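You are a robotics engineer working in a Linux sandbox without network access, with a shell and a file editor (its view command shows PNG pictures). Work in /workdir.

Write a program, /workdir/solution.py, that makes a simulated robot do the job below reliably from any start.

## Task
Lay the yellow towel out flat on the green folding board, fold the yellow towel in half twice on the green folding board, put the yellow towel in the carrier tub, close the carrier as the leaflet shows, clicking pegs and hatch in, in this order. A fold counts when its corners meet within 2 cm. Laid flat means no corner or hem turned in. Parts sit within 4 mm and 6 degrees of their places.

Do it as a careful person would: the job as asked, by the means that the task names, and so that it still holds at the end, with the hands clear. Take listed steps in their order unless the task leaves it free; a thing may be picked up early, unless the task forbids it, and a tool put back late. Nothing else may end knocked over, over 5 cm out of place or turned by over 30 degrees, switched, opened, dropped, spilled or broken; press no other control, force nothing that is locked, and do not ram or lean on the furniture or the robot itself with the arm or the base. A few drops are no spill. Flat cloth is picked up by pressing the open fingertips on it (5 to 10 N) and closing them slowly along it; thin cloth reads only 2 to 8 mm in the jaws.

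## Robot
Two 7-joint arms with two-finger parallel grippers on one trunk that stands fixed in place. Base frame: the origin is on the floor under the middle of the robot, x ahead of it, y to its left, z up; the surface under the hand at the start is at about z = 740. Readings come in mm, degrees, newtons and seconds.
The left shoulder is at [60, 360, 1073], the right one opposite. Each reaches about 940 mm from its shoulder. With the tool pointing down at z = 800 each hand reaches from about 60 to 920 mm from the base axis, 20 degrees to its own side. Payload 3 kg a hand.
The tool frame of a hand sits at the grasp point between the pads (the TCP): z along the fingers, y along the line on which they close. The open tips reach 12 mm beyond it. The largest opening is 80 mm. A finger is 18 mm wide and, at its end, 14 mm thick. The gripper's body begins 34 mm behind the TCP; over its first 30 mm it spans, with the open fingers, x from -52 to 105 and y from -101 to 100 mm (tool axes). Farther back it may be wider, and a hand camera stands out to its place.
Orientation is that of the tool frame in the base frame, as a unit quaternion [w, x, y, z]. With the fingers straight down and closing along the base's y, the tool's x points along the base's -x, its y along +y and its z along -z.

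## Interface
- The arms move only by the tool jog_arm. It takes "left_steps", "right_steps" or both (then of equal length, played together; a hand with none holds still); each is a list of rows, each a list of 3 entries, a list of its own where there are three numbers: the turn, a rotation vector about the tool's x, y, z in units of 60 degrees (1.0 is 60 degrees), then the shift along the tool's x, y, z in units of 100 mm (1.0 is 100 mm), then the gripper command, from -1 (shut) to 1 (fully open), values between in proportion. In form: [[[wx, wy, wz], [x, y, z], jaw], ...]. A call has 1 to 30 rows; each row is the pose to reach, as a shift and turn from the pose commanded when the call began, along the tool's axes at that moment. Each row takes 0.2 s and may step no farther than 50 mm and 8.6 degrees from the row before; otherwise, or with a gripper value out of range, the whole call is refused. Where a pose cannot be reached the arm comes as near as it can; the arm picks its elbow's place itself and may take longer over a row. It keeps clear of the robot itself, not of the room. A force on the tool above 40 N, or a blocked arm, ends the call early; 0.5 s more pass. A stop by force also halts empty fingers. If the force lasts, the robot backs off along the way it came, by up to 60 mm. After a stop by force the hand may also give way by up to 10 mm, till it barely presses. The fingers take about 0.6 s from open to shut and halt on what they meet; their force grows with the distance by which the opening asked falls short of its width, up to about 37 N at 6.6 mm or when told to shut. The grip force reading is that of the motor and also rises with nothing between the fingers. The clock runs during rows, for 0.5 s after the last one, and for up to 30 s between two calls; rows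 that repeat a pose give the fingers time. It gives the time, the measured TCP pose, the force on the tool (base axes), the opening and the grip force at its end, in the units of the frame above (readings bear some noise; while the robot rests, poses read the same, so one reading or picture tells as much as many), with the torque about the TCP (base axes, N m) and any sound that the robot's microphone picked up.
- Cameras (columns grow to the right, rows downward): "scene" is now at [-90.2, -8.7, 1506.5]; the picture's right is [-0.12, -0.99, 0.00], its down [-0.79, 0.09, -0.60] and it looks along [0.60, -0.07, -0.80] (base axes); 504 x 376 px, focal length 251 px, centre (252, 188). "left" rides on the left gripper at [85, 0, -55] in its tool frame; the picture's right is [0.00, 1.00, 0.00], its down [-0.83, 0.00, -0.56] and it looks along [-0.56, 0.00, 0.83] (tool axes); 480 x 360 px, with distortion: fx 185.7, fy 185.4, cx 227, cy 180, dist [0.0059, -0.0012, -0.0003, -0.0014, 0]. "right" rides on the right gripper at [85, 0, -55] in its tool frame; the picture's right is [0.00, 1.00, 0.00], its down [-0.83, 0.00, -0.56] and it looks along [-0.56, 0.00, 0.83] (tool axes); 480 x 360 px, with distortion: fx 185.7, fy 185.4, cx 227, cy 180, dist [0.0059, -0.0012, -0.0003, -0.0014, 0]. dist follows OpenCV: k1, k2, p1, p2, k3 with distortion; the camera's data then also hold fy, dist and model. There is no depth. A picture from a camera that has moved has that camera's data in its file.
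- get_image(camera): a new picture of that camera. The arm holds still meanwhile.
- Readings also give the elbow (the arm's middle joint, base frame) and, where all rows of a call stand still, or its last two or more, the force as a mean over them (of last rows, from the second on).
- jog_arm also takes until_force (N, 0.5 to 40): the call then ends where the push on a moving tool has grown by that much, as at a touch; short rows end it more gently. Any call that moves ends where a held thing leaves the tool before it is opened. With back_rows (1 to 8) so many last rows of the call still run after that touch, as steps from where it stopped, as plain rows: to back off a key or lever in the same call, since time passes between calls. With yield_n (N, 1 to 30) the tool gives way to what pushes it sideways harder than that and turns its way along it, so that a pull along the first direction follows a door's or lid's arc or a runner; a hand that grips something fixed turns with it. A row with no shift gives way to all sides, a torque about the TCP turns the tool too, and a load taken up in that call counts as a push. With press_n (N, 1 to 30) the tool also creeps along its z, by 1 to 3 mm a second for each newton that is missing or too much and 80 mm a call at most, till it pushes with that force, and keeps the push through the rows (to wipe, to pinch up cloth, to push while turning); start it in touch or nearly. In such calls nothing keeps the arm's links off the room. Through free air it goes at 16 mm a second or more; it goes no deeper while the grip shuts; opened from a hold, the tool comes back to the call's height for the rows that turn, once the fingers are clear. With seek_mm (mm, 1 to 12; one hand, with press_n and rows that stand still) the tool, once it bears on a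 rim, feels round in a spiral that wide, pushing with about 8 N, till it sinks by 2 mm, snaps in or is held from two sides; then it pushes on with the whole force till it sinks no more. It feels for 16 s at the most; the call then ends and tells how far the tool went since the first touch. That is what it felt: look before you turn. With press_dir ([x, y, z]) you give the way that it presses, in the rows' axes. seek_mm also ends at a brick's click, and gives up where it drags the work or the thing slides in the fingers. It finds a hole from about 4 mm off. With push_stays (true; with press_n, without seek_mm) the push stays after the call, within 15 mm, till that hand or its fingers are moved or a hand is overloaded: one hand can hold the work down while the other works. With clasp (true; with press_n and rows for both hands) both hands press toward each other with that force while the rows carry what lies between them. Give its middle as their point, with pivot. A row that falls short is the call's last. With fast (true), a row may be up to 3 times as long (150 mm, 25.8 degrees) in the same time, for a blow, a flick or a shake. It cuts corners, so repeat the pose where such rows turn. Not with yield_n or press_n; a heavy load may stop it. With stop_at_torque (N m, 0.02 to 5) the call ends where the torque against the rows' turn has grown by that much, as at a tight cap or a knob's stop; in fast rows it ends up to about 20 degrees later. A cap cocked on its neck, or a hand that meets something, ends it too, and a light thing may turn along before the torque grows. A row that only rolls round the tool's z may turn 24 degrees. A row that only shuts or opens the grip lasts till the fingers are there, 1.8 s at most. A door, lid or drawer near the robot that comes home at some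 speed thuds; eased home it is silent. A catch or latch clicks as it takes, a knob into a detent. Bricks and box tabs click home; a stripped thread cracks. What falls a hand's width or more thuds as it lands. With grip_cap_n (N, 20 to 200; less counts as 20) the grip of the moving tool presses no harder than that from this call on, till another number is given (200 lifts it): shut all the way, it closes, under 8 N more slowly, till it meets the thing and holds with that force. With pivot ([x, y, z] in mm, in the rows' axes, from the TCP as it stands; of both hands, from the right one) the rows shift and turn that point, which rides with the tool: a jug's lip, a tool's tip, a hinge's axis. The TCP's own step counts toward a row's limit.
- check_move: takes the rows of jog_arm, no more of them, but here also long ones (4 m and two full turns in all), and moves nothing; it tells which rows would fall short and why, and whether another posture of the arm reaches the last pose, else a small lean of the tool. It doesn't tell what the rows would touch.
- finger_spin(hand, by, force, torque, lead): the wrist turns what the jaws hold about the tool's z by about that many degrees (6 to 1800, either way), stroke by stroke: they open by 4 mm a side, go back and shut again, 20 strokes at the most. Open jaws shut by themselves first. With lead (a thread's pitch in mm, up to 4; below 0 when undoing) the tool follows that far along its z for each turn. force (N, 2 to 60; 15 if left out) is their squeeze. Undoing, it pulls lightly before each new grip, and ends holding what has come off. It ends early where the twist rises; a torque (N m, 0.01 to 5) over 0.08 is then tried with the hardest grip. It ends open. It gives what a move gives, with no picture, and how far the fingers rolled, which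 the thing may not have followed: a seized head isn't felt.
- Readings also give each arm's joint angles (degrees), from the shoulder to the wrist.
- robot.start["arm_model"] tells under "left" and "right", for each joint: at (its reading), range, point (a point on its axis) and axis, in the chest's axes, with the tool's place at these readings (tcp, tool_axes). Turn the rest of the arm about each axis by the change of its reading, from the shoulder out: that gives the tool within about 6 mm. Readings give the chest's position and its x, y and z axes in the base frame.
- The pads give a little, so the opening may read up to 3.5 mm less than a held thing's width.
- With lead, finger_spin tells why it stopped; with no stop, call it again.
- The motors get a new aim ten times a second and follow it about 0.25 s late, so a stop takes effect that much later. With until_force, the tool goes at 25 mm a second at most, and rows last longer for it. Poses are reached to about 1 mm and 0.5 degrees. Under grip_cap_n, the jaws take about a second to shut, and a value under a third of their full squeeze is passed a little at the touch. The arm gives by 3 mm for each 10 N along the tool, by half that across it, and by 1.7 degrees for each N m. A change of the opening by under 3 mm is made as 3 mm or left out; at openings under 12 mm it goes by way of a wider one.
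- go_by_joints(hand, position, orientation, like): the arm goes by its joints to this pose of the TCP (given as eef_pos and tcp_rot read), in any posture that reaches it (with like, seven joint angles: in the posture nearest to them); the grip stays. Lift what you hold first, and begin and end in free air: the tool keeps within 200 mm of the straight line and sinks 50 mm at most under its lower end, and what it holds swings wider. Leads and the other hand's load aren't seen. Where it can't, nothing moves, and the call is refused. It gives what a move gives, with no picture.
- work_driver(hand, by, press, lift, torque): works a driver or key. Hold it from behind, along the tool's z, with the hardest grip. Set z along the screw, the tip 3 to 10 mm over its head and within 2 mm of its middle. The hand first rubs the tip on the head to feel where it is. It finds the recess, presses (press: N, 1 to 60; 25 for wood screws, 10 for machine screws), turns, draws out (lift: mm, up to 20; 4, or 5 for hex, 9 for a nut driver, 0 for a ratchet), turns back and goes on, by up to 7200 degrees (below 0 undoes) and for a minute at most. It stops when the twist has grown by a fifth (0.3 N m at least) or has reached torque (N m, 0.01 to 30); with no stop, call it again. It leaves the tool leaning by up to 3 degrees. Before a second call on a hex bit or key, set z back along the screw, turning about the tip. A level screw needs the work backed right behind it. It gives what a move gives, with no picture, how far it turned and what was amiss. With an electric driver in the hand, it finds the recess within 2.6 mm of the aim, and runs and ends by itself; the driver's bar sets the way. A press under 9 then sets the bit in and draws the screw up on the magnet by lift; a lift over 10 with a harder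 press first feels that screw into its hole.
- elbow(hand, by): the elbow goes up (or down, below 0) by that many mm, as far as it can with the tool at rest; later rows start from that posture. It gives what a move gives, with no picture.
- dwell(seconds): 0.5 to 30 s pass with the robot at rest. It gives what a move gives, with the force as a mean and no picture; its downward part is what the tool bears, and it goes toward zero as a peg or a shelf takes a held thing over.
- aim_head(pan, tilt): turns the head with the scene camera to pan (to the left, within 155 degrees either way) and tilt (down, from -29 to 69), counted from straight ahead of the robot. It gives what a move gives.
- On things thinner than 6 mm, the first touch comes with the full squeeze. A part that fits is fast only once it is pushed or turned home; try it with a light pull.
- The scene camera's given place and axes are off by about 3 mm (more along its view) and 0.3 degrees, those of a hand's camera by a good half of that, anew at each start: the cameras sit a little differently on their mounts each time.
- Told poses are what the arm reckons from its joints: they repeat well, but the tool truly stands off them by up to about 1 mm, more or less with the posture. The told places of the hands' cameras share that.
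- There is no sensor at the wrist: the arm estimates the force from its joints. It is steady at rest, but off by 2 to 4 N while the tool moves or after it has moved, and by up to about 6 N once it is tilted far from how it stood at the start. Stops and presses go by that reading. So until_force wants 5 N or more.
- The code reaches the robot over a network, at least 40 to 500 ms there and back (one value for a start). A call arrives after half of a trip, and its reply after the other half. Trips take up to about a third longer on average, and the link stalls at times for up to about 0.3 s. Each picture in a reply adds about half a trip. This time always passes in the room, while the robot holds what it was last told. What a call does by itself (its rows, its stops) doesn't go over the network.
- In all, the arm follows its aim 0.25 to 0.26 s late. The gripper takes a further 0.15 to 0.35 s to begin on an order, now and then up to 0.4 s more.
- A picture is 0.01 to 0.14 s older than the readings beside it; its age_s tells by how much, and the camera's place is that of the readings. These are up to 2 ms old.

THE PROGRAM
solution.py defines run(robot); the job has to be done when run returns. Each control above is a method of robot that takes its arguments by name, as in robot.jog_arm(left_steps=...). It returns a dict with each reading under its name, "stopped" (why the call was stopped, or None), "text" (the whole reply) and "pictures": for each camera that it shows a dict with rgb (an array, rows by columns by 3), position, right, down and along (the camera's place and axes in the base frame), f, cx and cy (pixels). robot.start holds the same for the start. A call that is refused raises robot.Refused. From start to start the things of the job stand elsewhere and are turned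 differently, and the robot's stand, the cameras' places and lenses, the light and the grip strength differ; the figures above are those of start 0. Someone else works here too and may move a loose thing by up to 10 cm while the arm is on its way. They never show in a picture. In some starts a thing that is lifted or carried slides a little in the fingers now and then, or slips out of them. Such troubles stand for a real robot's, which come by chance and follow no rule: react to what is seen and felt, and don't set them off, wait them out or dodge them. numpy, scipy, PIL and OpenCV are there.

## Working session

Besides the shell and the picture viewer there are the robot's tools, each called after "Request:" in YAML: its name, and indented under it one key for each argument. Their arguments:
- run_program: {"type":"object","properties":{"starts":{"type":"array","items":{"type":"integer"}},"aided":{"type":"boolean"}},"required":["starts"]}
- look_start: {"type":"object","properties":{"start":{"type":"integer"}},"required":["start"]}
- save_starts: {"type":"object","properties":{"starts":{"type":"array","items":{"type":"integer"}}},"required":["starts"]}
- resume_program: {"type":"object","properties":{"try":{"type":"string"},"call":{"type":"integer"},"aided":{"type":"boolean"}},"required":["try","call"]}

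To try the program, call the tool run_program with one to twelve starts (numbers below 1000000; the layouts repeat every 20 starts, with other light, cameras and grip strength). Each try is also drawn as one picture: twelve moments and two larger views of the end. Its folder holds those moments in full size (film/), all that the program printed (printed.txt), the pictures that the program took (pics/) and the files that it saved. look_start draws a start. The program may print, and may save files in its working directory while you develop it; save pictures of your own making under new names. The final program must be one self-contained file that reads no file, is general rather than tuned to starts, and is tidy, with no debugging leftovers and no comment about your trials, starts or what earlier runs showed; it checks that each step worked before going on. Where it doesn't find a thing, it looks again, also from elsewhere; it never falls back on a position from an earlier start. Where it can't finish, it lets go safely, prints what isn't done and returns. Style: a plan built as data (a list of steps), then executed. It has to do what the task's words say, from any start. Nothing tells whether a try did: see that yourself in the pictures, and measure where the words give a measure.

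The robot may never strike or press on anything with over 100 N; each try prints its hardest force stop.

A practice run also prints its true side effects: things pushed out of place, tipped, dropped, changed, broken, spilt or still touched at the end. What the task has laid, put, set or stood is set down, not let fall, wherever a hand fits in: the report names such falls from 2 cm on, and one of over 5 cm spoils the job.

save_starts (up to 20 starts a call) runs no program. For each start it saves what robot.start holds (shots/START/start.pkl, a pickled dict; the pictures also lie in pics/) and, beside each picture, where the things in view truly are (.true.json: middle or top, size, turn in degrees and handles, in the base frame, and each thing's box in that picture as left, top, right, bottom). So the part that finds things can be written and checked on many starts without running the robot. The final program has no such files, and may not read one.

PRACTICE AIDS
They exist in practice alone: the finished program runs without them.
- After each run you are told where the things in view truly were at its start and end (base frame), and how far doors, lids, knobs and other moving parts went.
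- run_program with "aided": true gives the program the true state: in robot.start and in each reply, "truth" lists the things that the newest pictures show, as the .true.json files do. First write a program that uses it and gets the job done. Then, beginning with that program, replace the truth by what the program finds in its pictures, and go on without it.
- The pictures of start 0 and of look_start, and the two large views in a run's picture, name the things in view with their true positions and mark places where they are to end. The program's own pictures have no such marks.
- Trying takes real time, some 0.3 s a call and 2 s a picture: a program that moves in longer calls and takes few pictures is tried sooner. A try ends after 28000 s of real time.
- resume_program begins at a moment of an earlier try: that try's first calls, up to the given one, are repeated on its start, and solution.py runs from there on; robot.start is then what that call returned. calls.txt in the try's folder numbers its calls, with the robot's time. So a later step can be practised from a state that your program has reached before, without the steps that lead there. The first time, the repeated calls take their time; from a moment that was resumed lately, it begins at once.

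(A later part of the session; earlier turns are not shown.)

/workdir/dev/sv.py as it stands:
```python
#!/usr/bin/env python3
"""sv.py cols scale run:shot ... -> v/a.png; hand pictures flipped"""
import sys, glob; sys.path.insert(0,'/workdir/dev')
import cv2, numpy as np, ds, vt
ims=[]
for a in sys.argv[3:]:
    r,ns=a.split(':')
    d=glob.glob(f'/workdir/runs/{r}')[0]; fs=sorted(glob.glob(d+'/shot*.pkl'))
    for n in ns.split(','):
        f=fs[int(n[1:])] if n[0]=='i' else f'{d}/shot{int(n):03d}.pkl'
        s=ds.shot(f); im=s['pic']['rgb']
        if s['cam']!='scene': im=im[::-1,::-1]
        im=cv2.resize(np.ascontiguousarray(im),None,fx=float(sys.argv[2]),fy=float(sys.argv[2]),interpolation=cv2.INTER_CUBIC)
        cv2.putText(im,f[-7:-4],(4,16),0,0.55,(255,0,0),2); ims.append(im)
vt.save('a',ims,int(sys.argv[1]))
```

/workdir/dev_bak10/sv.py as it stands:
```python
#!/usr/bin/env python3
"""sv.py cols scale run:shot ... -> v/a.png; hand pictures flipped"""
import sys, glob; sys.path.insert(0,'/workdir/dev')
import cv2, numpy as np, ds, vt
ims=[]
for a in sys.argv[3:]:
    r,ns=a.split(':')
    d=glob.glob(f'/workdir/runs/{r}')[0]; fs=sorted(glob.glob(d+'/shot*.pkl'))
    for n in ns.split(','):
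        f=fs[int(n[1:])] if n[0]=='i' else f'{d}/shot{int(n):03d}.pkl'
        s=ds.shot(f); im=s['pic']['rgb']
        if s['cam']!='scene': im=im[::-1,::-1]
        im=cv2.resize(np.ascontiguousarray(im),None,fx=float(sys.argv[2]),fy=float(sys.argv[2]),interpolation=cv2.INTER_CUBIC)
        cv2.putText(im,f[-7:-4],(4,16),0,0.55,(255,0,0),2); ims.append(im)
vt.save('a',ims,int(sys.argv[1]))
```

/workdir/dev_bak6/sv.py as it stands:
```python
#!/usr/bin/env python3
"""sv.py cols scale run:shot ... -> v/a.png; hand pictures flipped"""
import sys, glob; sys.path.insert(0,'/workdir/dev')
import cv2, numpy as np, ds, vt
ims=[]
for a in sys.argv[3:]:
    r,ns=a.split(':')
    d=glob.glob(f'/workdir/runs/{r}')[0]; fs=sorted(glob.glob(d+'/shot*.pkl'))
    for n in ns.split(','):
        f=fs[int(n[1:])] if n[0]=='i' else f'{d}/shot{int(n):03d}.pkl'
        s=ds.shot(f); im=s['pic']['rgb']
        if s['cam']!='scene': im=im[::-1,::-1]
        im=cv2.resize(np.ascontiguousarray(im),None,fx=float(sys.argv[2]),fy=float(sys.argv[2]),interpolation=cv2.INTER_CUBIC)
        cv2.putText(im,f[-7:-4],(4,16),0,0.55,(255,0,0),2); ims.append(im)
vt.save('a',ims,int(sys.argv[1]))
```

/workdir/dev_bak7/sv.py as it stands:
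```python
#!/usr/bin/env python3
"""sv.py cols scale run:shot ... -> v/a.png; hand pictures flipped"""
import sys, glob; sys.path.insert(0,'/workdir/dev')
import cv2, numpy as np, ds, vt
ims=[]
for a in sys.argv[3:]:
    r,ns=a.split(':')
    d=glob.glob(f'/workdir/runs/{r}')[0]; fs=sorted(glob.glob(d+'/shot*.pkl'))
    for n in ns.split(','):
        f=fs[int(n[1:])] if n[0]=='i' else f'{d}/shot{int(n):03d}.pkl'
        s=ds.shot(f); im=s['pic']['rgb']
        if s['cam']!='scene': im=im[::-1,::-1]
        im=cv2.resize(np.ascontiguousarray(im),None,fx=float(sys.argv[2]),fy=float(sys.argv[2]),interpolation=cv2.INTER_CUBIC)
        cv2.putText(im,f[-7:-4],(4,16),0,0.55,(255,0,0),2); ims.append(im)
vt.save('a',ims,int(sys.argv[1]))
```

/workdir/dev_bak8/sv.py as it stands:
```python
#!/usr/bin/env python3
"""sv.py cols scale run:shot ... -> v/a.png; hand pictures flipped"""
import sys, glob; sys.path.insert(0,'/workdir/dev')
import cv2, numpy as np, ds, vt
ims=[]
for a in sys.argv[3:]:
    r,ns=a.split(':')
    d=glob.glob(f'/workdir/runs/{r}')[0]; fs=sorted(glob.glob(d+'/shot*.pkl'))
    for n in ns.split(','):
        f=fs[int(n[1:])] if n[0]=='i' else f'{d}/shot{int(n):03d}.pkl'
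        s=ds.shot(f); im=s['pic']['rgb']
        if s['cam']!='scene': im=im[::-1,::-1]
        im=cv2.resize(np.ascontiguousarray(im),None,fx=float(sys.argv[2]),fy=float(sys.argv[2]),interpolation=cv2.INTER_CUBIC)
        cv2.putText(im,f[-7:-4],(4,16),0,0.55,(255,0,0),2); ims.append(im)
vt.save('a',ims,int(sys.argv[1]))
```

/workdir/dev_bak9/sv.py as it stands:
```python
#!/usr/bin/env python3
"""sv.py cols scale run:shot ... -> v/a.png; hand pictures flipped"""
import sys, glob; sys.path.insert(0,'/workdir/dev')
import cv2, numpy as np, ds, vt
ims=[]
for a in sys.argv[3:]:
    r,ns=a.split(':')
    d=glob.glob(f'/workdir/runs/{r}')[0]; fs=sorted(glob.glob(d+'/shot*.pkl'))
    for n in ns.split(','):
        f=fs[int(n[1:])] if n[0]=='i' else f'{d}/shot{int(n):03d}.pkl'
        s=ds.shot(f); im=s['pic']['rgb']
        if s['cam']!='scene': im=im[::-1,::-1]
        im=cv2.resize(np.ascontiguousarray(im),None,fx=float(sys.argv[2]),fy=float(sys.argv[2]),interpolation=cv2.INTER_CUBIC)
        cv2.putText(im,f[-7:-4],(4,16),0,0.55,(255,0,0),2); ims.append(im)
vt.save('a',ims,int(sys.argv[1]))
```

```bash
cd /workdir/dev; cat p8_plan.py; for s in 263 274; do echo ==== $s; ls ../runs/069_start$s; grep -n "==\|DROP\|FAILED\|TROUBLE\|CHECK\|TRANSFER\|PROUD" ../runs/069_start$s/log.txt | cut -c1-200; done
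```

```text
# ---------------------------------------------------------------- the job

# back: how many steps earlier the work is taken up again after trouble.
Step = collections.namedtuple('Step', 'words worker action arguments back', defaults=((), 0))

PLAN = [
    Step('find the things', 'eyes', 'take_stock'),
    Step('lay the towel out flat on the board', 'towel', 'lay_flat'),
    Step('fold the towel in half', 'towel', 'fold_once', back=1),
    Step('bring the corners of the first fold together', 'towel', 'even_up', back=2),
    Step('make room for the second fold', 'job', 'make_room'),
    Step('fold the towel in half again', 'towel', 'fold_twice', back=2),
    Step('bring the corners of the second fold together', 'towel', 'match_corners', back=3),
    Step('put the towel in the tub', 'towel', 'stow'),
    Step('see that the towel lies in the tub', 'towel', 'tuck_in', back=1),
    Step('set the cover on the tub', 'parts', 'place', ('cover',)),
    Step('click the near peg in', 'parts', 'click_in', ('peg near',)),
    Step('click the far peg in', 'parts', 'click_in', ('peg far',)),
    Step('click the hatch in', 'parts', 'click_in', ('hatch',)),
    Step('stand the bottle in the cover', 'parts', 'place', ('bottle',)),
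    Step('take the hands away', 'job', 'retire'),
]
TRIES = 4


class Job:
    """Works through a plan, trying a step again after trouble."""

    def __init__(self, robot):
        self.hands = Hands(robot)
        self.eyes = Eyes(robot, self.hands)
        self.towel, self.parts, self.job = Towel(self.hands, self.eyes), Parts(self.hands, self.eyes), self

    def make_room(self):
        for _ in range(3):
            self.eyes.look('cover')
            movable = [name for name in self.towel.in_the_way() if name in HOMES]
            if not movable:
                return
            self.eyes.look(movable[0])
            self.parts.put_aside(movable[0], -self.towel.shape.left)

    def retire(self):
        for hand in HANDS:
            self.hands.park(hand)

    def attempt(self, action, *arguments):
        """Run an action; tells what went wrong, if anything did."""
        try:
            action(*arguments)
        except Exception as setback:
            log('TROUBLE', repr(setback), '' if isinstance(setback, Trouble) else traceback.format_exc()[-600:])
            return str(setback) or repr(setback)
        return None

    def recover(self):
        """Set down what is held, and leave the hands open and off the things."""
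        for action in (self.parts.put_back, self.towel.release, self.hands.lift_off):
            self.attempt(action)

    def execute(self, plan):
        """Gives the steps that are not done."""
        failures, number = collections.Counter(), 0
        while number < len(plan):
            step = plan[number]
            log('==', step.words, self.hands.robot.n)
            trouble = self.attempt(getattr(getattr(self, step.worker), step.action), *step.arguments)
            if trouble is None:
                number += 1
                continue
            print(f'Could not {step.words}: {trouble}.')
            self.recover()
            failures[number] += 1
            if failures[number] == TRIES:
                self.attempt(self.retire)
                break
            number -= step.back
        return plan[number:]


def run(robot):
    left = Job(robot).execute(PLAN)
    print('Not done: ' + '; '.join(step.words for step in left) + '.' if left else 'The job is done.')
==== 263
calls.txt
film
film.png
log.txt
pics
printed.txt
shot003.pkl
shot005.pkl
shot008.pkl
shot010.pkl
shot023.pkl
shot034.pkl
shot043.pkl
shot059.pkl
shot070.pkl
shot091.pkl
shot109.pkl
shot111.pkl
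shot129.pkl
shot141.pkl
shot143.pkl
shot146.pkl
shot153.pkl
shot156.pkl
shot159.pkl
shot164.pkl
shot169.pkl
shot175.pkl
shot177.pkl
shot179.pkl
shot193.pkl
shot195.pkl
shot197.pkl
shot210.pkl
shot212.pkl
shot214.pkl
shot228.pkl
shot230.pkl
shot233.pkl
shot237.pkl
shot252.pkl
shot254.pkl
shot256.pkl
shot260.pkl
shot264.pkl
shot268.pkl
shot282.pkl
shot287.pkl
shot296.pkl
shot305.pkl
shot311.pkl
shot315.pkl
shot329.pkl
shot331.pkl
shot333.pkl
shot335.pkl
shot338.pkl
shot347.pkl
shot356.pkl
shot360.pkl
shot364.pkl
shot379.pkl
shot381.pkl
shot383.pkl
shot386.pkl
shot394.pkl
shot403.pkl
shot415.pkl
shot417.pkl
shot420.pkl
shot435.pkl
shot437.pkl
shot442.pkl
shot449.pkl
shot453.pkl
shot457.pkl
shot460.pkl
shot464.pkl
shot468.pkl
shot481.pkl
shot488.pkl
shot490.pkl
solution.py
1:== find the things 0
10:== lay the towel out flat on the board 8
89:== fold the towel in half 70
111:== bring the corners of the first fold together 84
147:== make room for the second fold 109
150:== fold the towel in half again 111
162:== bring the corners of the second fold together 121
189:== put the towel in the tub 141
223:== see that the towel lies in the tub 164
232:== set the cover on the tub 169
253:DROP cover dest [496.3,228.,925.7]
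256:TROUBLE Trouble('dropped') 
259:== set the cover on the tub 190
305:CHECK cover [-0.4,-0.5,0.] 98.2 
306:== click the near peg in 228
325:DROP peg near lift [685.2,268.1,805.4]
328:TROUBLE Trouble('dropped') 
332:== click the near peg in 248
401:== click the far peg in 301
427:DROP peg far dest [534.2,297.4,922.3]
430:TROUBLE Trouble('dropped') 
433:== click the far peg in 326
470:== click the hatch in 352
494:DROP hatch swing [610.8,-3.2,942.2]
498:TROUBLE Trouble('dropped') 
501:== click the hatch in 375
555:== stand the bottle in the cover 411
576:DROP bottle swing [701.8,-89.6,927.9]
580:TROUBLE Trouble('dropped') 
583:== stand the bottle in the cover 431
610:TROUBLE Trouble('the bottle has moved') 
612:== stand the bottle in the cover 454
655:CHECK bottle [-4.4,-1.5,0.] 100.0 thudthud
658:== take the hands away 490
==== 274
calls.txt
film
film.png
log.txt
pics
printed.txt
shot004.pkl
shot006.pkl
shot009.pkl
shot012.pkl
shot014.pkl
shot032.pkl
shot048.pkl
shot057.pkl
shot073.pkl
shot088.pkl
shot110.pkl
shot128.pkl
shot133.pkl
shot150.pkl
shot162.pkl
shot164.pkl
shot167.pkl
shot174.pkl
shot177.pkl
shot180.pkl
shot185.pkl
shot190.pkl
shot195.pkl
shot198.pkl
shot200.pkl
shot214.pkl
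shot217.pkl
shot219.pkl
shot232.pkl
shot234.pkl
shot236.pkl
shot250.pkl
shot252.pkl
shot255.pkl
shot259.pkl
shot273.pkl
shot275.pkl
shot278.pkl
shot282.pkl
shot293.pkl
shot296.pkl
shot301.pkl
shot318.pkl
shot334.pkl
shot337.pkl
shot341.pkl
shot355.pkl
shot357.pkl
shot360.pkl
shot363.pkl
shot367.pkl
shot371.pkl
shot375.pkl
shot379.pkl
shot381.pkl
shot385.pkl
shot389.pkl
shot392.pkl
shot395.pkl
shot399.pkl
shot403.pkl
shot407.pkl
shot411.pkl
shot413.pkl
shot417.pkl
shot421.pkl
shot424.pkl
shot427.pkl
shot431.pkl
shot435.pkl
shot439.pkl
shot443.pkl
shot446.pkl
shot451.pkl
shot455.pkl
shot469.pkl
shot471.pkl
shot476.pkl
shot480.pkl
shot484.pkl
shot496.pkl
shot508.pkl
shot511.pkl
shot515.pkl
shot530.pkl
shot532.pkl
shot534.pkl
shot536.pkl
shot543.pkl
shot551.pkl
solution.py
1:== find the things 0
14:== lay the towel out flat on the board 12
107:== fold the towel in half 88
132:== bring the corners of the first fold together 103
168:== make room for the second fold 128
174:== fold the towel in half again 133
186:== bring the corners of the second fold together 143
212:== put the towel in the tub 162
246:== see that the towel lies in the tub 185
255:== set the cover on the tub 190
277:DROP cover dest [546.1,428.2,926.5]
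280:TROUBLE Trouble('dropped') 
283:== set the cover on the tub 212
329:CHECK cover [-0.9,-0.2,0.] 99.1 
330:== click the near peg in 250
352:DROP peg near swing [721.5,327.7,951.6]
356:TROUBLE Trouble('dropped') 
359:== click the near peg in 270
380:TROUBLE Trouble('the peg near is not in the jaws as it should be') 
384:== click the near peg in 289
440:PROUD peg near 0.3
442:== click the far peg in 329
466:DROP peg far swing [670.4,352.6,956.5]
469:TROUBLE Trouble('dropped') 
472:== click the far peg in 352
502:TROUBLE Trouble('the peg far cannot be made out') 
503:== click the far peg in 379
538:TROUBLE Trouble('the peg far cannot be made out') 
539:== click the far peg in 411
574:TROUBLE Trouble('the peg far cannot be made out') 
576:FAILED click the far peg in
577:== click the hatch in 444
599:DROP hatch lift [756.5,-187.8,884.1]
603:TROUBLE Trouble('dropped') 
606:== click the hatch in 465
661:== stand the bottle in the cover 503
685:DROP bottle dest [629.5,428.4,963.3]
688:TROUBLE Trouble('dropped') 
691:== stand the bottle in the cover 527
729:CHECK bottle [-1.6,0.1,0.] 66.7 thudthud
730:== take the hands away 551
```

```bash
cd /workdir/dev; cat p0_head.py p5_find.py
```

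```text
"""Fold the towel twice, lay it in the tub and close the carrier as the leaflet shows.

Lengths are in mm, angles in degrees, forces in newtons; poses are 4 x 4 frames.
"""
import collections
import itertools

import cv2
import numpy as np
from scipy.optimize import least_squares, minimize
from scipy.spatial.transform import Rotation

X, Y, Z = np.eye(3)
LEFT, RIGHT = HANDS = ('left', 'right')
SIDE = {LEFT: 1, RIGHT: -1}
OTHER = {LEFT: RIGHT, RIGHT: LEFT}

# The robot.
TIP = 12.0
OPEN = 80.0
CAMERA_AT = np.array([85.0, 0.0, -55.0])
CAMERA_LEAN = 34.2
PAD_MIDDLE = (0.4, 5.0, 1.9)
ELBOW_RANGE = (32.0, 166.0)
JOINT_ROOM = 22.0
OTHER_SHOULDER_ROOM = 275.0
NEAR_SINGULAR = 0.04
POSTURES = ((0, 15, 0, 120, 0, 50, -45), (45, 25, -55, 120, 25, 50, -45), (-45, 25, 55, 120, -25, 50, -45),
            (-45, 10, 55, 155, 140, -10, -130), (25, 10, -45, 158, -125, -10, 90), (-25, 75, 60, 55, -65, 75, -90),
            (-60, 8, 50, 160, -140, 0, -60), (60, 8, -50, 160, 140, 0, -100), (-94, -14, 85, 159, -142, -25, -50),
            (-85, 19, 99, 160, 134, -27, 50), (-102, 68, 88, 154, -85, 68, -132))
NO_LOAD = np.empty((0, 4))
CRUISE = 900.0

# The large things: each frame lies in the middle of the underside, with x along the table's depth once in place.
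LARGE = ('board', 'tub', 'cover')
BLOCKS = ('peg-block', 'bottle-block')
TABLE = 740.0
BOARD_TOP = TABLE + 16
PLATE = 73.0
SEAT = 53.0
COVER_LEVELS = (TABLE, BOARD_TOP, TABLE + SEAT)
SHEET = (420.0, 300.0)
SHEET_LEAN = 28.0

# The small parts are turned bodies, as (z, radius); each frame lies in the middle of what the jaws take.
PROFILES = {
    'peg': ((-26.5, 2.5), (-24.5, 4), (-8.5, 4), (-8.5, 10), (8.5, 10)),
    'hatch': ((-19.5, 23), (-12.7, 23), (-12.7, 28), (-9.7, 28), (-9.7, 10), (8, 10)),
    'bottle': ((-60, 3), (-43, 3), (-43, 13), (-32, 13), (-32, 17), (32, 17)),
}
RADII = {'peg': 10.0, 'hatch': 10.0, 'bottle': 17.0}
OVERTURNED = 130.0

# Boxes that hold each thing, by two corners.
SHAPES = {
    'board': [((-150, -205, 0), (150, 205, 16))],
    'tub': [((-128, -98, 0), (128, 98, 62)), ((-159, -16, 38), (159, 16, 53))],
    'cover': [((-128, -98, 0), (128, 98, PLATE)), ((-132, -102, 0), (132, 102, 13)),
              ((-159, -16, 0), (159, 16, 8.5)), ((-7, -35, PLATE), (7, 35, 110))],
    'leaflet': [((0, -210, -45), (300, 210, 1)), ((140, -210, -90), (300, 210, 0))],
    'peg-block': [((-50, -28, 0), (50, 28, 22))],
    'bottle-block': [((-70, -32, 0), (70, 32, 22)), ((-52, -18, 0), (52, 18, 34))],
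    'peg': [((-10, -10, -8.5), (10, 10, 8.5)), ((-4, -4, -26.5), (4, 4, 0))],
    'hatch': [((-26, -26, -19.5), (26, 26, -8)), ((-10, -10, -8), (10, 10, 8))],
    'bottle': [((-17, -17, -43), (17, 17, 32)), ((-4, -4, -60), (4, 4, 0))],
}

# Colours as log(red / green), log(blue / green) under white light.
COLOURS = {'red': (1.0, -0.7), 'blue': (-0.62, 0.33), 'lime': (-0.66, -0.72), 'green': (-0.39, -0.13),
           'wood': (0.2, -0.42), 'yellow': (0.28, -1.2), 'pale': (-0.115, 0.07)}


class Trouble(Exception):
    """A try at a step did not work."""


# ---------------------------------------------------------------- finding the rigid things

def upright(pose, z, yaw=None):
    return level(pose[0, 3], pose[1, 3], z, heading(pose[:, 0]) if yaw is None else yaw)


def best_fit(fits, least):
    """The pose that fits best, if it fits well enough."""
    pose, score = max(fits, key=lambda fit: fit[1], default=(None, 0))
    LASTSCORE[0] = score
    return pose if score >= least else None
LASTSCORE=[0]


def fit_closely(picture, layer, edges, guess, reaches, wall=0.0):
    """Fit on the guess's level; a hand camera then gets to set the height too, as its own is a little off."""
    pose, agree = fit_edges(picture, layer, edges, guess, reaches, wall=wall)
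    if picture.hand is not None and agree > 0.2:
        closer, better = fit_edges(picture, layer, edges, pose, reaches[-1:] * 2, (0, 1, 2, 5), wall)
        if abs(closer[2, 3] - pose[2, 3]) < 10:
            return closer, better
    return pose, agree


def find_board(picture, known=()):
    green = picture.colour('green').clip(0.2, 0.8)
    mask = cv2.dilate(((green > 0.5) | (picture.colour('yellow') > 0.6)).astype(np.uint8), np.ones((3, 3))) > 0
    guesses = [*known, *(upright(patch, TABLE, wrap(heading(patch[:, 0]) + 90, 180))
                         for patch in picture.patches(mask, BOARD_TOP, (380, 600), (270, 450)))]
    edges = rectangle(150, 205, 16, 10, corner=10)
    return best_fit([fit_closely(picture, green, edges, guess, reaches, 16)
                     for guess in guesses for reaches in ((40, 14, 6), (14, 6))], 0.5)


def find_tub(picture, known=()):
    patches = picture.patches(picture.colour('blue') > 0.5, TABLE + 40, (200, 450), (160, 330))
    guesses = [*known, *(upright(patch, TABLE) for patch in patches)]
    edges = rectangle(128, 98, 62, 6, corner=8)
    edges = edges[np.abs(edges[:, 1]) > 24]
    return best_fit([fit_closely(picture, picture.mix(-1, 0, 1), edges, guess, reaches, 62)
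                     for guess in guesses for reaches in ((40, 14, 5), (14, 5))], 0.5)


def fit_askew(picture, holes, openings, pose):
    """Fits of a cover that leans on other things, from some guesses at its lean."""
    pose, agree = fit_edges(picture, picture.light, holes, pose, (14, 8, 5), (0, 1, 2, 5))
    for roll, pitch in lattice((-14, 0, 14), (-14, 0, 14)) if agree > 0.25 else ():
        lean = turn(X, roll) @ turn(Y, pitch)
        guess = pose @ frame(PLATE * (Z - lean @ Z), lean)
        guess, _ = fit_edges(picture, picture.light, holes, guess, (8, 5), (0, 1, 2, 5))
        askew, agree = fit_edges(picture, picture.light, openings, guess, (5, 3.5, 3.5, 2.5), range(6))
        if 2 < tilt_of(askew) < 35:
            yield askew, agree


def find_cover(picture, known=()):
    """From the blue handle, then the two round holes, then the slots; those suffice once the holes are filled."""
    holes = np.vstack([circle(85, 13.25, PLATE, 18, -1), circle(-80, 24, PLATE, 30, -1)])
    openings = np.vstack([holes, *(rectangle(28, 2, PLATE, 14, (x, side * y), outward=-1)
                                   for x in (-75, 0, 75) for side in (-1, 1) for y in (48, 60, 72))])
    handle = rectangle(7, 35, 110, 4, corner=2)
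    guesses, fits = list(known), []
    for z in COVER_LEVELS:
        for patch in picture.patches(picture.colour('blue') > 0.5, z + 100, (55, 130), (8, 70)):
            guess = upright(patch, z, heading(patch[:, 0]) + 90)
            guesses.append(fit_edges(picture, picture.mix(-1, 0, 1), handle, guess, (10, 5), wall=9)[0])
    for guess in guesses:
        for end in (guess, guess @ level(0, 0, 0, 180)):
            pose, agree = fit_edges(picture, picture.light, holes, end, (14, 6))
            if picture.hand is not None and agree > 0.3:
                pose, agree = fit_closely(picture, picture.light, openings, pose, (3.5, 2.5))
            fits.append((pose, agree))
        if known and picture.hand is not None and span(guess[:3, 3], known[0][:3, 3]) < 20:
            same_end = guess @ level(0, 0, 0, 180 * (guess[:, 0] @ known[0][:, 0] < 0))
            fits.append(fit_closely(picture, picture.light, openings, same_end, (5, 3.5, 2.5)))
    fits.sort(key=lambda fit: -fit[1])
    if picture.hand is not None and fits and fits[0][1] < 0.95:
        fits += [fit for pose, _ in fits[:3] for fit in fit_askew(picture, holes, openings, pose)]

    def doubt(pose):
        other_end = bool(known) and pose[:, 0] @ known[0][:, 0] < 0
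        other_level = picture.hand is None and abs(pose[2, 3] - (known[0][2, 3] if known else TABLE)) > 8
        return 0.15 * other_end + 0.15 * other_level + 0.05 * (tilt_of(pose) > 1)
    return best_fit([(pose, agree - doubt(pose)) for pose, agree in fits], 0.6)


def find_leaflet(picture, known=()):
    """The sheet's frame, from the tub drawn for its first step and then from its outline."""
    width, height = SHEET
    edges = rectangle(height / 2, width / 2, 0, 12, middle=(height / 2, 0), corner=10)
    drawn = np.array([height / 2 + 45, 145, 0])
    lean = turn(Y, SHEET_LEAN - 90)
    patches = picture.patches(picture.colour('blue') > 0.6, TABLE + (lean @ drawn)[2], (55, 130), (40, 100))
    guesses = [*known, *(frame(patch[:3, 3] - lean @ drawn, lean) for patch in patches)]
    return best_fit([fit_edges(picture, picture.light, edges, guess, (25, 12, 8)) for guess in guesses], 0.5)


def find_block(picture, kind, known=()):
    _, (half_x, half_y, top) = SHAPES[kind][0]
    wood = picture.colour('wood')
    wood = np.where(wood < 1.9, wood, 0).clip(0, 0.8)
    if kind == 'bottle-block':
        wood = np.maximum(wood, picture.colour('lime').clip(0, 0.8))
    solid = cv2.morphologyEx((wood > 0.5).astype(np.uint8), cv2.MORPH_OPEN, np.ones((3, 3))) > 0
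    patches = picture.patches(solid, TABLE + top / 2, (2 * half_x - 15, 2 * half_x + 22), (2 * half_y - 10, 105))
    edges = rectangle(half_x, half_y, top, 6, corner=3)
    fits = [fit_edges(picture, wood, edges, guess, (12, 6), wall=top)
            for guess in [*known, *(upright(patch, TABLE) for patch in patches)]]
    return best_fit([(pose, agree * np.isfinite(picture.sample(wood, carry(pose, edges[None, :, :3]))).mean())
                     for pose, agree in fits], 0.6)


def part_masks(picture, kind):
    """Where a small part of that kind surely is, and from 0 to 1 how much of each pixel shows one."""
    if kind == 'peg':
        red = picture.colour('red') * (picture.chroma @ [1, 0.85] > 0)
        return (red > 0.42) & (picture.mix(1, -1, 0) > 32), np.clip((red - 0.1) / 0.75, 0, 1)
    green = np.minimum((picture.colour('lime') - 0.2) / 0.55, -picture.chroma[..., 1] / 0.3 - 1).clip(0, 1)
    if kind == 'hatch':
        return green > 0.6, green
    tint = cv2.GaussianBlur(picture.chroma, (0, 0), 0.6)
    pale = tint[..., 1] - tint[..., 0]
    pale -= np.median(pale[np.abs(pale) < 0.1])
    pale *= (pale < 0.55) & (tint[..., 1] > -0.04)
    both = np.maximum(np.clip((pale - 0.04) / 0.08, 0, 1), green).astype(np.float32)
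    return pale > 0.1, cv2.morphologyEx(both, cv2.MORPH_CLOSE, np.ones((3, 3)))


def lying(x, y, z, yaw, tilt=90):
    """A turned body, tilted from upright with its tip toward yaw."""
    return frame([x, y, z], turn(Z, yaw) @ turn(Y, -tilt))


def tilt_of(pose):
    return np.degrees(np.arccos(np.clip(pose[2, 2], -1, 1)))


def touching(kind, tilt):
    """A part at that tilt, with its lowest point on a top."""
    return lying(0, 0, (np.array(PROFILES[kind]) @ toward(180 - tilt)[:2]).max(), 0, tilt)


def wrong_end(picture, pose):
    """From 0 to 1, how far a lying bottle lacks green at its cap, unless its body hides that, or has it at its base."""
    ends = [lattice([0, 6, 12], [-6, 0, 6], along) for along in ([-35, -38, -41], [22, 25, 28])]
    cap, base = np.clip(np.nan_to_num(picture.sample(picture.colour('lime'), carry(pose, ends))).mean(1) / 0.4, 0, 1)
    from_base = unit(picture.position - pose[:3, 3]) @ pose[:3, 2]
    return max((1 - cap) * np.clip((0.6 - from_base) / 0.3, 0, 1), base - cap)


def fit_part(picture, mask, kind, guess, turns=(0,)):
    """Fit a part on the level and at the tilt of the guess."""
    (x, y, z), tilt = guess[:3, 3], tilt_of(guess)
    if abs(guess[2, 2]) > 0.9:
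        profile = PROFILES[kind][-2:] if kind == 'bottle' else PROFILES[kind]
        return fit_shape(picture, mask, profile, lambda at: frame([*at, z], guess[:3, :3]), [(x, y)], (4, 4))
    guesses = [(x, y, heading(-guess[:, 2]) + by) for by in turns]
    profile = PROFILES[kind][2:] if kind == 'bottle' else PROFILES[kind]
    pose, overlap = fit_shape(picture, mask, profile, lambda at: lying(*at[:2], z, at[2], tilt), guesses, (4, 4, 15))
    return pose, overlap - (0.2 * wrong_end(picture, pose) if kind == 'bottle' else 0)


def stances(kind, floor):
    """The ways in which a part can rest on a thing, as poses above its top."""
    if floor == kind + '-block':
        return [frame([0, 0, 8.5 if kind == 'peg' else 42])]
    return [touching(kind, tilt) for tilt in {'peg': (90, 180), 'hatch': (0, 135.5), 'bottle': (90,)}[kind]]


class Eyes:
    """The cameras, and the places of the things as they show them."""

    def __init__(self, robot, hands):
        self.robot, self.hands, self.things = robot, hands, hands.things
        self.white = {}
        self.mounts = {hand: [] for hand in HANDS}

    def take(self, camera):
        raw = self.robot.get_image(camera=camera)['pictures'][camera]
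        held = (self.hands.pose(camera), self.hands.opening(camera)) if camera in HANDS else ()
        picture = Picture(raw, self.white.get(camera), *held)
        self.white[camera] = picture.white
        if held:
            mount = picture.place_by_pads() if picture.opening > OPEN - 1 else None
            if mount is not None:
                self.mounts[camera].append(mount)
            picture.mask_hand()
            if self.mounts[camera]:
                picture.position += picture.hand[:3, :3] @ (np.median(self.mounts[camera], 0) - CAMERA_AT)
        return picture

    def overviews(self, head):
        """Pictures of the whole table: from the head, then from the hands at more and more places."""
        if head:
            for hand in HANDS:
                self.hands.park(hand)
            yield self.take('scene')
        for x, y, yaw in ((480, 230, 0), (620, 400, -30), (620, 60, 0), (420, 450, 0)):
            for hand in self.hands.free():
                rotation = tool(yaw * SIDE[hand], 20 - CAMERA_LEAN)
                self.hands.travel(hand, frame([x, y * SIDE[hand], 1120] - rotation @ CAMERA_AT, rotation), opening=OPEN)
                yield self.take(hand)

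    def tops(self):
        """The heights of the level tops on which something may rest."""
        return {'table': TABLE, **{name: pose[2, 3] + SHAPES[name][0][1][2] for name, pose in self.things.items()
                                   if name in ('board', 'cover', *BLOCKS)}}

    def floor(self, point):
        """The name of the highest top at a place."""
        over = [(z, name) for name, z in self.tops().items() if name == 'table'
                or (np.abs(carry(np.linalg.inv(self.things[name]), point)[:2]) < SHAPES[name][0][1][:2]).all()]
        return max(over)[1]

    def in_sight(self, picture, point, without):
        sight = point + np.outer(np.arange(15, 300, 8), unit(picture.position - point))
        return clearance(np.hstack([sight, np.zeros((len(sight), 1))])[None], self.hands.obstacles(without))[0] > -4

    def home(self, name):
        base, pose, *_ = HOMES[name]
        return self.things[base] @ pose

    def find_part(self, picture, name, known):
        kind = kind_of(name)
        core, mask = part_masks(picture, kind)
        fits = [fit_part(picture, mask, kind, pose) for pose in known]
        sizes = {'peg': ((9, 55), (6, 42)), 'hatch': ((45, 90), (30, 75)), 'bottle': ((32, 135), (25, 70))}[kind]
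        for floor, z in self.tops().items():
            for stance in stances(kind, floor):
                for patch in picture.patches(core, z + stance[2, 3], *sizes):
                    if self.floor(patch[:3, 3]) == floor and self.in_sight(picture, patch[:3, 3], [name]):
                        for end in (0, 180)[:1 + (abs(stance[2, 2]) < 0.9)]:
                            guess = patch @ frame([0, 0, 0], turn(Z, end) @ stance[:3, :3])
                            fits.append(fit_part(picture, mask, kind, guess, range(-75, 105, 25)))
        if self.tops().get('cover') == TABLE + SEAT + PLATE:
            pose, overlap = fit_part(picture, mask, kind, self.home(name))
            if span(pose[:3, 3], self.home(name)[:3, 3]) < 4:
                fits.append((pose, overlap + 0.05))
        others = [pose for other, pose in self.things.items() if other != name and kind_of(other) == kind]

        def doubt(pose):
            return 0.06 * (tilt_of(pose) > OVERTURNED) + 0.1 * any(span(pose[:3, 3], old[:3, 3]) > 40 for old in known)
        fits = [(pose, overlap - doubt(pose)) for pose, overlap in fits
                if all(span(pose[:3, 3], other[:3, 3]) > 18 for other in others)]
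        return best_fit(fits, 0.45 if picture.hand is None else 0.55)

    def find(self, picture, name):
        """Note a thing's place if the picture shows it."""
        known = [self.things[name]] if name in self.things else []
        seen = picture.seen
        if name != 'leaflet' and 'leaflet' in self.things:
            sheet = lattice(np.linspace(22, 300, 20), np.linspace(-205, 205, 30), [0])
            picture.seen = seen & ~picture.cover_up(carry(self.things['leaflet'], sheet), 0)
        if kind_of(name) in PROFILES:
            pose = self.find_part(picture, name, known)
        elif name == 'cover':
            pose = find_cover(picture, known)
        elif name in BLOCKS:
            pose = find_block(picture, name, known)
        else:
            pose = {'board': find_board, 'tub': find_tub, 'leaflet': find_leaflet}[name](picture, known)
        picture.seen = seen
        if pose is not None and name in LARGE and tilt_of(pose) < 1:
            rest = min(COVER_LEVELS if name == 'cover' else [TABLE], key=lambda z: abs(z - pose[2, 3]))
            pose = upright(pose, rest) if abs(rest - pose[2, 3]) < 4 or name != 'cover' else pose
        if pose is not None:
            self.things[name] = pose
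            if name == 'cover' and pose[2, 3] == TABLE + SEAT:
                self.things['tub'] = upright(pose, TABLE, wrap(heading(pose[:, 0]), 180))
        return pose is not None

    def survey(self, names, head=True, least=1, beside=()):
        """Look over the table, in at least so many pictures, till these things have been seen; gives those missing.

        The things beside them are noted where they happen to be in view.
        """
        missing = set(names)
        for count, picture in enumerate(self.overviews(head), 1):
            for name in (*beside, *names):
                again = name in beside or count <= least and name not in ('board', 'tub')
                if (again or name in missing) and self.find(picture, name):
                    missing.discard(name)
            if not missing and count >= least:
                break
        return missing

    def take_stock(self):
        """The small parts that are not seen now are searched for again when their turn comes."""
        missing = self.survey(['leaflet', *LARGE, *BLOCKS, *list(HOMES)[1:]], least=3) & set(LARGE)
        if missing:
            raise Trouble(f"not to be seen: {', '.join(sorted(missing))}")

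    def shift_of(self, name):
        """How a large thing has been moved since it was looked at, as far as the head can tell."""
        before = self.things[name]
        if not self.find(self.take('scene'), name) or span(self.things[name][:3, 3], before[:3, 3]) < 32:
            self.things[name] = before
        return self.things[name] @ np.linalg.inv(before)

    def touch_up(self, picture, name):
        """Correct the places of the things around a small part by a close picture of it."""
        for other, before in list(self.things.items()):
            near = other == 'leaflet' or span(before[:3, 3], self.things[name][:3, 3]) < 140 and before[2, 3] < TABLE + 55
            if near and other not in (name, *LARGE) and self.find(picture, other):
                log('TOUCHUP', other, (self.things[other] - before)[:3, 3], angle_between(self.things[other], before), LASTSCORE[0] * 100)
                if np.linalg.norm((self.things[other] - before)[:3, 3]) > 15:
                    self.things[other] = before

    def look(self, name, hands=None):
        """Look at a thing from close by, searching for it first if it is not where it was."""
        distance, height = {'board': (330, 16), 'tub': (230, 62), 'cover': (230, PLATE)}.get(name, (180, 0))
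        for attempt in range(4):
            if name in self.things:
                before = self.things[name][:3, 3]
                hand, pose, angles = self.hands.viewpoint(before + height * Z, distance, hands or self.hands.free(),
                                                          slant=0 if height else 17, without=[name])
                self.hands.travel(hand, pose, angles, opening=OPEN)
                picture = self.take(hand)
                if self.find(picture, name):
                    if span(self.things[name][:3, 3], before) > 45:
                        continue
                    if name not in LARGE:
                        self.touch_up(picture, name)
                    return self.things[name]
            if self.survey([name], head=attempt == 0, beside=BLOCKS * (name not in LARGE)):
                break
        raise Trouble(f'the {name} cannot be made out')
```

```bash
cd /workdir/dev; sed -n 612,660p ../runs/069_start263/log.txt | cut -c1-220; echo; sed -n 359,442p ../runs/069_start274/log.txt | cut -c1-200; python3 sv.py 3 1.2 069_start263:468,481,488,490 
```

```text
== stand the bottle in the cover 454
#455 t978 jog l [704.,-85.4,914.1] F [1,2,0] op 79.8 g 0 J [40,56,-9,55,8,69,32]  
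#456 t981 go_ l [531.9,227.9,1002.8] F [1,2,1] op 79.8 g 0 J [19,15,-7,107,8,91,10]  
#457 picture left
#458 t984 go_ l [711.6,-89.5,901.5] F [1,1,0] op 79.8 g 0 J [38,60,-7,50,7,70,32]  
#459 t985 jog l [711.5,-89.6,850.6] F [3,0,2] op 79.8 g 0 J [38,64,-7,50,6,66,32]  
#460 picture left
TOUCHUP leaflet [-0.2,0.2,0.] 0.0 79.5
PLAN bottle direct 1.4 best 1.4 left home take z [7,2,-6] 1.3 put z [-5,-4,-8] 0.1 w 34.0 54.0
#461 t992 jog l [711.4,-89.8,918.4] F [0,0,1] op 79.8 g 0 J [38,59,-7,49,6,72,33]  
#462 t996 go_ l [680.1,-98.2,897.2] F [2,-1,-2] op 79.8 g 0 J [78,56,-48,92,-21,22,-94]  
#463 t997 jog l [681.,-99.,811.4] F [1,-3,-1] op 79.8 g 0 J [75,66,-46,88,-21,18,-88]  
#464 picture left
#465 t1000 jog l [680.1,-98.6,913.4] F [1,-3,-1] op 79.8 g 0 J [78,54,-48,93,-21,23,-95]  
#466 t1003 go_ l [710.,-87.1,901.5] F [2,0,0] op 79.8 g 0 J [40,59,-10,52,9,70,31]  
#467 t1004 jog l [710.1,-87.6,850.9] F [1,-1,1] op 79.8 g 0 J [40,63,-10,53,10,65,31]  
#468 picture left
TOUCHUP leaflet [0.1,-0.4,0.] 0.0 79.5
AGAIN bottle [0.5,-1.7,0.]
#469 t1006 jog l [710.4,-87.9,918.6] F [1,0,-1] op 79.8 g 0 J [40,58,-10,51,9,71,31]  
#470 t1010 go_ l [680.3,-98.,896.8] F [1,-4,-1] op 79.8 g 0 J [78,56,-48,92,-21,21,-94]  
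#471 t1011 jog l [680.1,-98.8,812.1] F [2,-4,1] op 79.8 g 0 J [75,66,-46,88,-21,18,-88]  
#472 t1013 jog l [680.,-98.9,811.8] F [3,-4,2] op 53.9 g 0 J [76,66,-46,88,-21,18,-88]  
#473 t1015 jog l [700.1,-93.1,779.1] F [1,-4,-1] op 53.9 g 0 J [72,71,-45,82,-21,18,-87]  {'until_force': 12}
#474 t1017 jog l [711.3,-91.3,756.7] F [0,-4,1] op 53.9 g 0 J [70,75,-44,77,-18,18,-88]  {'until_force': 10}
#475 t1020 jog l [711.3,-91.4,757.] F [1,-4,1] op 32.8 g 40 J [70,75,-44,78,-18,18,-88]  
#476 t1022 jog l [711.,-90.7,801.5] F [2,-3,-2] op 32.8 g 40 J [70,69,-44,82,-20,18,-91]  
#477 t1024 jog l [711.2,-89.8,972.1] F [2,-4,-1] op 32.8 g 40 J [74,50,-46,88,-22,27,-101]  
#478 t1026 go_ l [689.4,160.8,920.3] F [1,0,-1] op 32.8 g 40 J [32,33,-15,94,-1,61,-121]  
#479 t1028 go_ l [577.5,227.4,1047.7] F [2,0,2] op 32.8 g 40 J [-6,18,12,100,22,94,-142]  
#480 t1029 jog l [577.5,226.4,962.9] F [0,1,2] op 32.8 g 40 J [-6,23,12,105,21,84,-145]  
#481 picture left
LINE bottle [0.3,-0.1,0.] 0.1 74.8
#482 t1036 jog l [576.7,226.8,906.] F [1,1,3] op 32.8 g 40 J [-5,28,12,106,21,78,-147]  {'until_force': 7}
#483 t1037 jog l [576.9,226.9,904.] F [1,1,3] op 32.8 g 40 J [-5,28,12,106,21,78,-147]  {'until_force': 7}
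    | stopped in row 3 (left hand): the force on the tool changed by as much as was asked; the commanded pose now lies on the row's line, as far along as the tool got
LACK [-0.7,-0.1,-9.] [1.2,1.2,3.1] [4.,-32.,-2.]
#484 t1039 jog l [576.9,226.8,904.] F [1,1,3] op 53.9 g 0 J [-5,28,12,106,21,78,-147]  
#485 t1040 jog l [592.1,238.8,946.3] F [0,0,1] op 53.9 g 0 J [-6,26,12,102,20,84,-146]  
#486 t1042 jog l [592.1,238.7,946.] F [0,0,1] op 79.8 g 0 J [-6,27,12,101,20,85,-146]  
#487 t1047 go_ l [590.2,226.7,992.7] F [2,0,0] op 79.8 g 0 J [17,14,-5,110,5,73,10]  
#488 picture left
TOUCHUP leaflet [-1.9,5.9,0.] 0.1 100.0
CHECK bottle [-4.4,-1.5,0.] 100.0 thudthud
#489 t1049 go_ l [531.9,226.9,1002.6] F [2,2,2] op 79.8 g 0 J [16,15,-4,108,8,91,10]  
#490 picture left
== take the hands away 490
#491 t1053 go_ l [159.6,959.7,1080.2] F [2,0,0] op 79.8 g 0 J [-75,10,-6,104,1,66,-2]  
END 491 1053.0 []

== click the near peg in 270
#271 t551 jog l [722.2,327.2,996.6] F [0,0,-2] op 80.0 g 0 J [4,24,-1,97,3,60,-39]  
#272 t553 go_ l [583.7,427.,1001.9] F [0,-1,-1] op 80.0 g 0 J [-2,22,-5,97,-2,95,-6]  
#273 picture left
#274 t557 go_ l [159.8,960.1,1080.] F [0,0,-1] op 80.0 g 0 J [-74,10,-8,104,2,66,-2]  
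#275 picture scene
#276 t560 go_ l [742.2,324.7,899.1] F [0,0,0] op 80.0 g 0 J [5,46,-4,73,3,79,1]  
#277 t561 jog l [742.,325.9,864.7] F [-1,-1,-2] op 80.0 g 0 J [5,48,-4,74,4,76,1]  
#278 picture left
TOUCHUP leaflet [-0.1,-6.8,0.] 0.0 94.4
TOUCHUP peg-block [-0.5,-2.4,0.] 2.0 76.1
PLAN peg near direct 2.4 best 2.4 left home take z [-1,2,-10] 0.4 put z [2,0,-10] 1.9 w 20.0 40.0
#279 t565 jog l [741.5,325.7,898.2] F [0,0,-1] op 80.0 g 0 J [5,46,-4,73,3,78,2]  
#280 t567 go_ l [724.5,320.1,911.7] F [0,0,-1] op 80.0 g 0 J [5,33,2,95,-14,58,-59]  
#281 t568 jog l [724.,320.1,843.5] F [0,0,0] op 80.0 g 0 J [5,39,1,95,-15,51,-57]  
#282 picture left
CORR peg near [0.8,1.6,0.] 0.0 74.7
#283 t570 jog l [725.5,322.5,843.3] F [-1,0,-2] op 40.0 g 0 J [4,39,1,95,-15,51,-57]  
#284 t572 jog l [724.7,322.2,804.3] F [0,0,0] op 40.0 g 0 J [6,43,0,94,-15,48,-57]  {'until_force': 12}
#285 t574 jog l [725.7,322.2,779.6] F [0,1,-1] op 40.0 g 0 J [6,46,-1,93,-15,46,-56]  {'until_force': 10}
#286 t576 jog l [725.7,322.2,779.3] F [0,0,-1] op 23.1 g 32 J [6,46,-1,93,-15,46,-56]  
TROUBLE Trouble('the peg near is not in the jaws as it should be') 
#287 t578 jog l [725.7,322.1,779.3] F [0,0,-1] op 40.2 g 0 J [6,46,-1,93,-15,46,-56]  
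#288 t579 jog l [725.4,321.8,824.6] F [2,0,-1] op 40.2 g 0 J [6,41,0,95,-14,50,-57]  
#289 t581 jog l [726.2,321.7,855.] F [0,0,-2] op 40.2 g 0 J [6,38,0,95,-14,52,-58]  
== click the near peg in 289
#290 t582 jog l [726.1,321.6,854.7] F [0,0,-2] op 80.0 g 0 J [6,38,0,95,-14,52,-58]  
#291 t584 jog l [726.2,322.2,922.7] F [0,0,-2] op 80.0 g 0 J [5,32,1,94,-13,59,-59]  
#292 t586 go_ l [583.7,426.7,1002.2] F [0,0,-1] op 80.0 g 0 J [-1,22,-6,97,-2,95,-7]  
#293 picture left
#294 t588 go_ l [735.9,326.3,899.3] F [0,0,0] op 80.0 g 0 J [6,44,-4,76,4,78,1]  
#295 t589 jog l [736.1,327.1,864.3] F [0,0,-1] op 80.0 g 0 J [5,47,-4,76,4,74,0]  
#296 picture left
TOUCHUP leaflet [0.3,0.3,0.] 0.1 100.0
TOUCHUP peg-block [-0.2,0.5,0.] 0.3 80.4
PLAN peg near direct 3.9 best 3.9 left home take z [-3,2,-9] 0.4 put z [3,0,-9] 3.4 w 20.0 40.0
#297 t593 jog l [736.3,327.,932.3] F [0,0,-1] op 80.0 g 0 J [5,42,-4,74,4,81,1]  
#298 t596 go_ l [704.2,305.3,892.3] F [0,-1,0] op 80.0 g 0 J [-13,49,28,74,-25,88,-97]  
#299 t599 go_ l [728.1,322.,963.5] F [0,0,-1] op 80.0 g 0 J [-31,54,60,75,-51,95,-194]  
#300 t600 jog l [728.3,322.,844.1] F [1,-1,-1] op 80.0 g 0 J [-30,63,55,78,-57,86,-191]  
#301 picture left
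CORR peg near [-0.2,0.4,0.] 0.0 83.1
#302 t602 jog l [728.2,323.7,844.9] F [0,0,0] op 40.0 g 0 J [-30,62,55,78,-57,86,-191]  
#303 t604 jog l [727.3,322.7,804.6] F [-1,1,-1] op 40.0 g 0 J [-28,66,52,77,-58,83,-191]  {'until_force': 12}
#304 t606 jog l [728.5,322.5,780.] F [0,1,-2] op 40.0 g 0 J [-27,68,51,76,-59,82,-191]  {'until_force': 10}
#305 t610 jog l [728.6,322.9,780.] F [0,-1,-1] op 18.9 g 29 J [-27,68,51,76,-59,81,-191]  
#306 t612 jog l [727.3,323.4,824.] F [0,0,-2] op 18.9 g 29 J [-29,64,54,77,-57,85,-190]  
#307 t613 jog l [727.8,323.6,891.7] F [0,1,-1] op 18.9 g 29 J [-31,58,56,78,-54,89,-192]  
#308 t616 go_ l [692.3,178.,1010.3] F [0,0,0] op 18.9 g 28 J [17,14,-2,117,30,28,-157]  
#309 go_by_joints REFUSED it found no way there; nothing moved [70,-30,-65,156,116,-32,-123]
#310 t618 go_ l [634.9,352.9,1098.5] F [1,-1,-1] op 18.9 g 28 J [41,-8,-32,136,75,-1,-141]  
#311 go_by_joints REFUSED it found no way there; nothing moved [70,-30,-65,156,116,-32,-123]
#312 go_by_joints REFUSED it found no way there; nothing moved [56,-19,-49,146,95,-16,-132]
   refused [393.3,427.,926.9] [70.,-30.,-65.,156.,116.,-32.,-123.]
   via [38.,-19.,-35.,155.,107.,-3.,-102.]
#313 go_by_joints REFUSED it found no way there; nothing moved [38,-19,-35,155,107,-3,-102]
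#314 t621 go_ l [564.9,390.7,1034.2] F [0,-2,-1] op 18.9 g 28 J [40,-13,-33,145,90,-2,-121]  
#315 t622 go_ l [482.9,406.1,974.3] F [1,-1,-1] op 18.9 g 29 J [38,-19,-35,155,107,-3,-102]  
#316 t624 go_ l [392.7,427.2,909.3] F [0,0,-1] op 18.9 g 29 J [70,-25,-67,157,115,-26,-121]  
#317 t625 jog l [394.1,427.5,859.2] F [0,-1,-1] op 18.9 g 28 J [72,-4,-70,160,112,-5,-111]  
#318 picture left
LINE peg near [0.,0.,0.] 0.0 52.5
#319 t631 jog l [393.,426.5,820.] F [2,0,-1] op 18.9 g 29 J [69,16,-64,159,120,13,-111]  {'until_force': 7}
    | stopped in row 23 (left hand): the force on the tool changed by as much as was asked; the commanded pose now lies on the row's line, as far along as the tool got
LACK [-0.3,-0.5,1.1] [1.6,-0.3,-1.2] [-10.,20.,-6.]
#320 t633 jog l [392.9,426.5,819.2] F [1,0,17] op 18.9 g 29 J [69,16,-64,159,121,14,-111]  {'press_n': 17, 'press_dir': [0.3407410962369284, -0.006600897650092434, 0.940133997622397]}
PUSH 17 {} [392.9,426.5,819.2]
#321 t635 jog l [392.7,426.7,818.6] F [1,0,24] op 18.7 g 29 J [69,17,-64,159,121,14,-111]  {'press_n': 24, 'press_dir': [0.34476931486223755, -0.00661131211119498, 0.9386641625637955]}
PUSH 24 {} [392.7,426.7,818.6]
LACK [-0.6,-0.3,-0.3]
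#322 t638 jog l [392.7,426.2,819.4] F [0,-1,-1] op 39.6 g 0 J [70,16,-65,159,121,13,-111]  
#323 t639 jog l [393.4,426.7,856.6] F [1,0,-2] op 39.6 g 0 J [73,-2,-70,159,117,-3,-116]  
#324 t641 jog l [392.7,427.5,860.7] F [0,-1,0] op 0.0 g 25 J [74,-5,-71,160,113,-6,-112]  
#325 t644 jog l [392.8,426.9,834.8] F [0,-1,-1] op 0.0 g 25 J [73,9,-69,160,115,8,-109]  {'until_force': 7}
    | stopped in row 10 (left hand): the force on the tool changed by as much as was asked; the commanded pose now lies on the row's line, as far along as the tool got
#326 t646 jog l [392.2,427.,833.4] F [0,0,13] op 0.0 g 25 J [73,10,-69,160,116,8,-109]  {'press_n': 14, 'press_dir': [0.3389070367088278, 0.001282238496360323, 0.9408189923325738]}
PUSH 14 {} [392.2,427.,833.4]
#327 t648 jog l [392.2,427.,833.3] F [0,0,22] op 0.0 g 25 J [73,10,-69,160,116,9,-109]  {'press_n': 22, 'press_dir': [0.3389070367088278, 0.001282238496360323, 0.9408189923325738]}
PUSH 22 {} [392.2,427.,833.3]
#328 t650 jog l [392.1,427.1,833.2] F [0,-1,30] op 0.0 g 25 J [73,11,-69,160,116,9,-109]  {'press_n': 30, 'press_dir': [0.3389070367088278, 0.001282238496360323, 0.9408189923325738]}
PUSH 30 {} [392.1,427.1,833.2]
PROUD peg near 0.3
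#329 t652 jog l [393.7,426.2,855.7] F [1,0,-2] op 0.0 g 25 J [75,-2,-73,159,116,-3,-115]  
== click the far peg in 329
```

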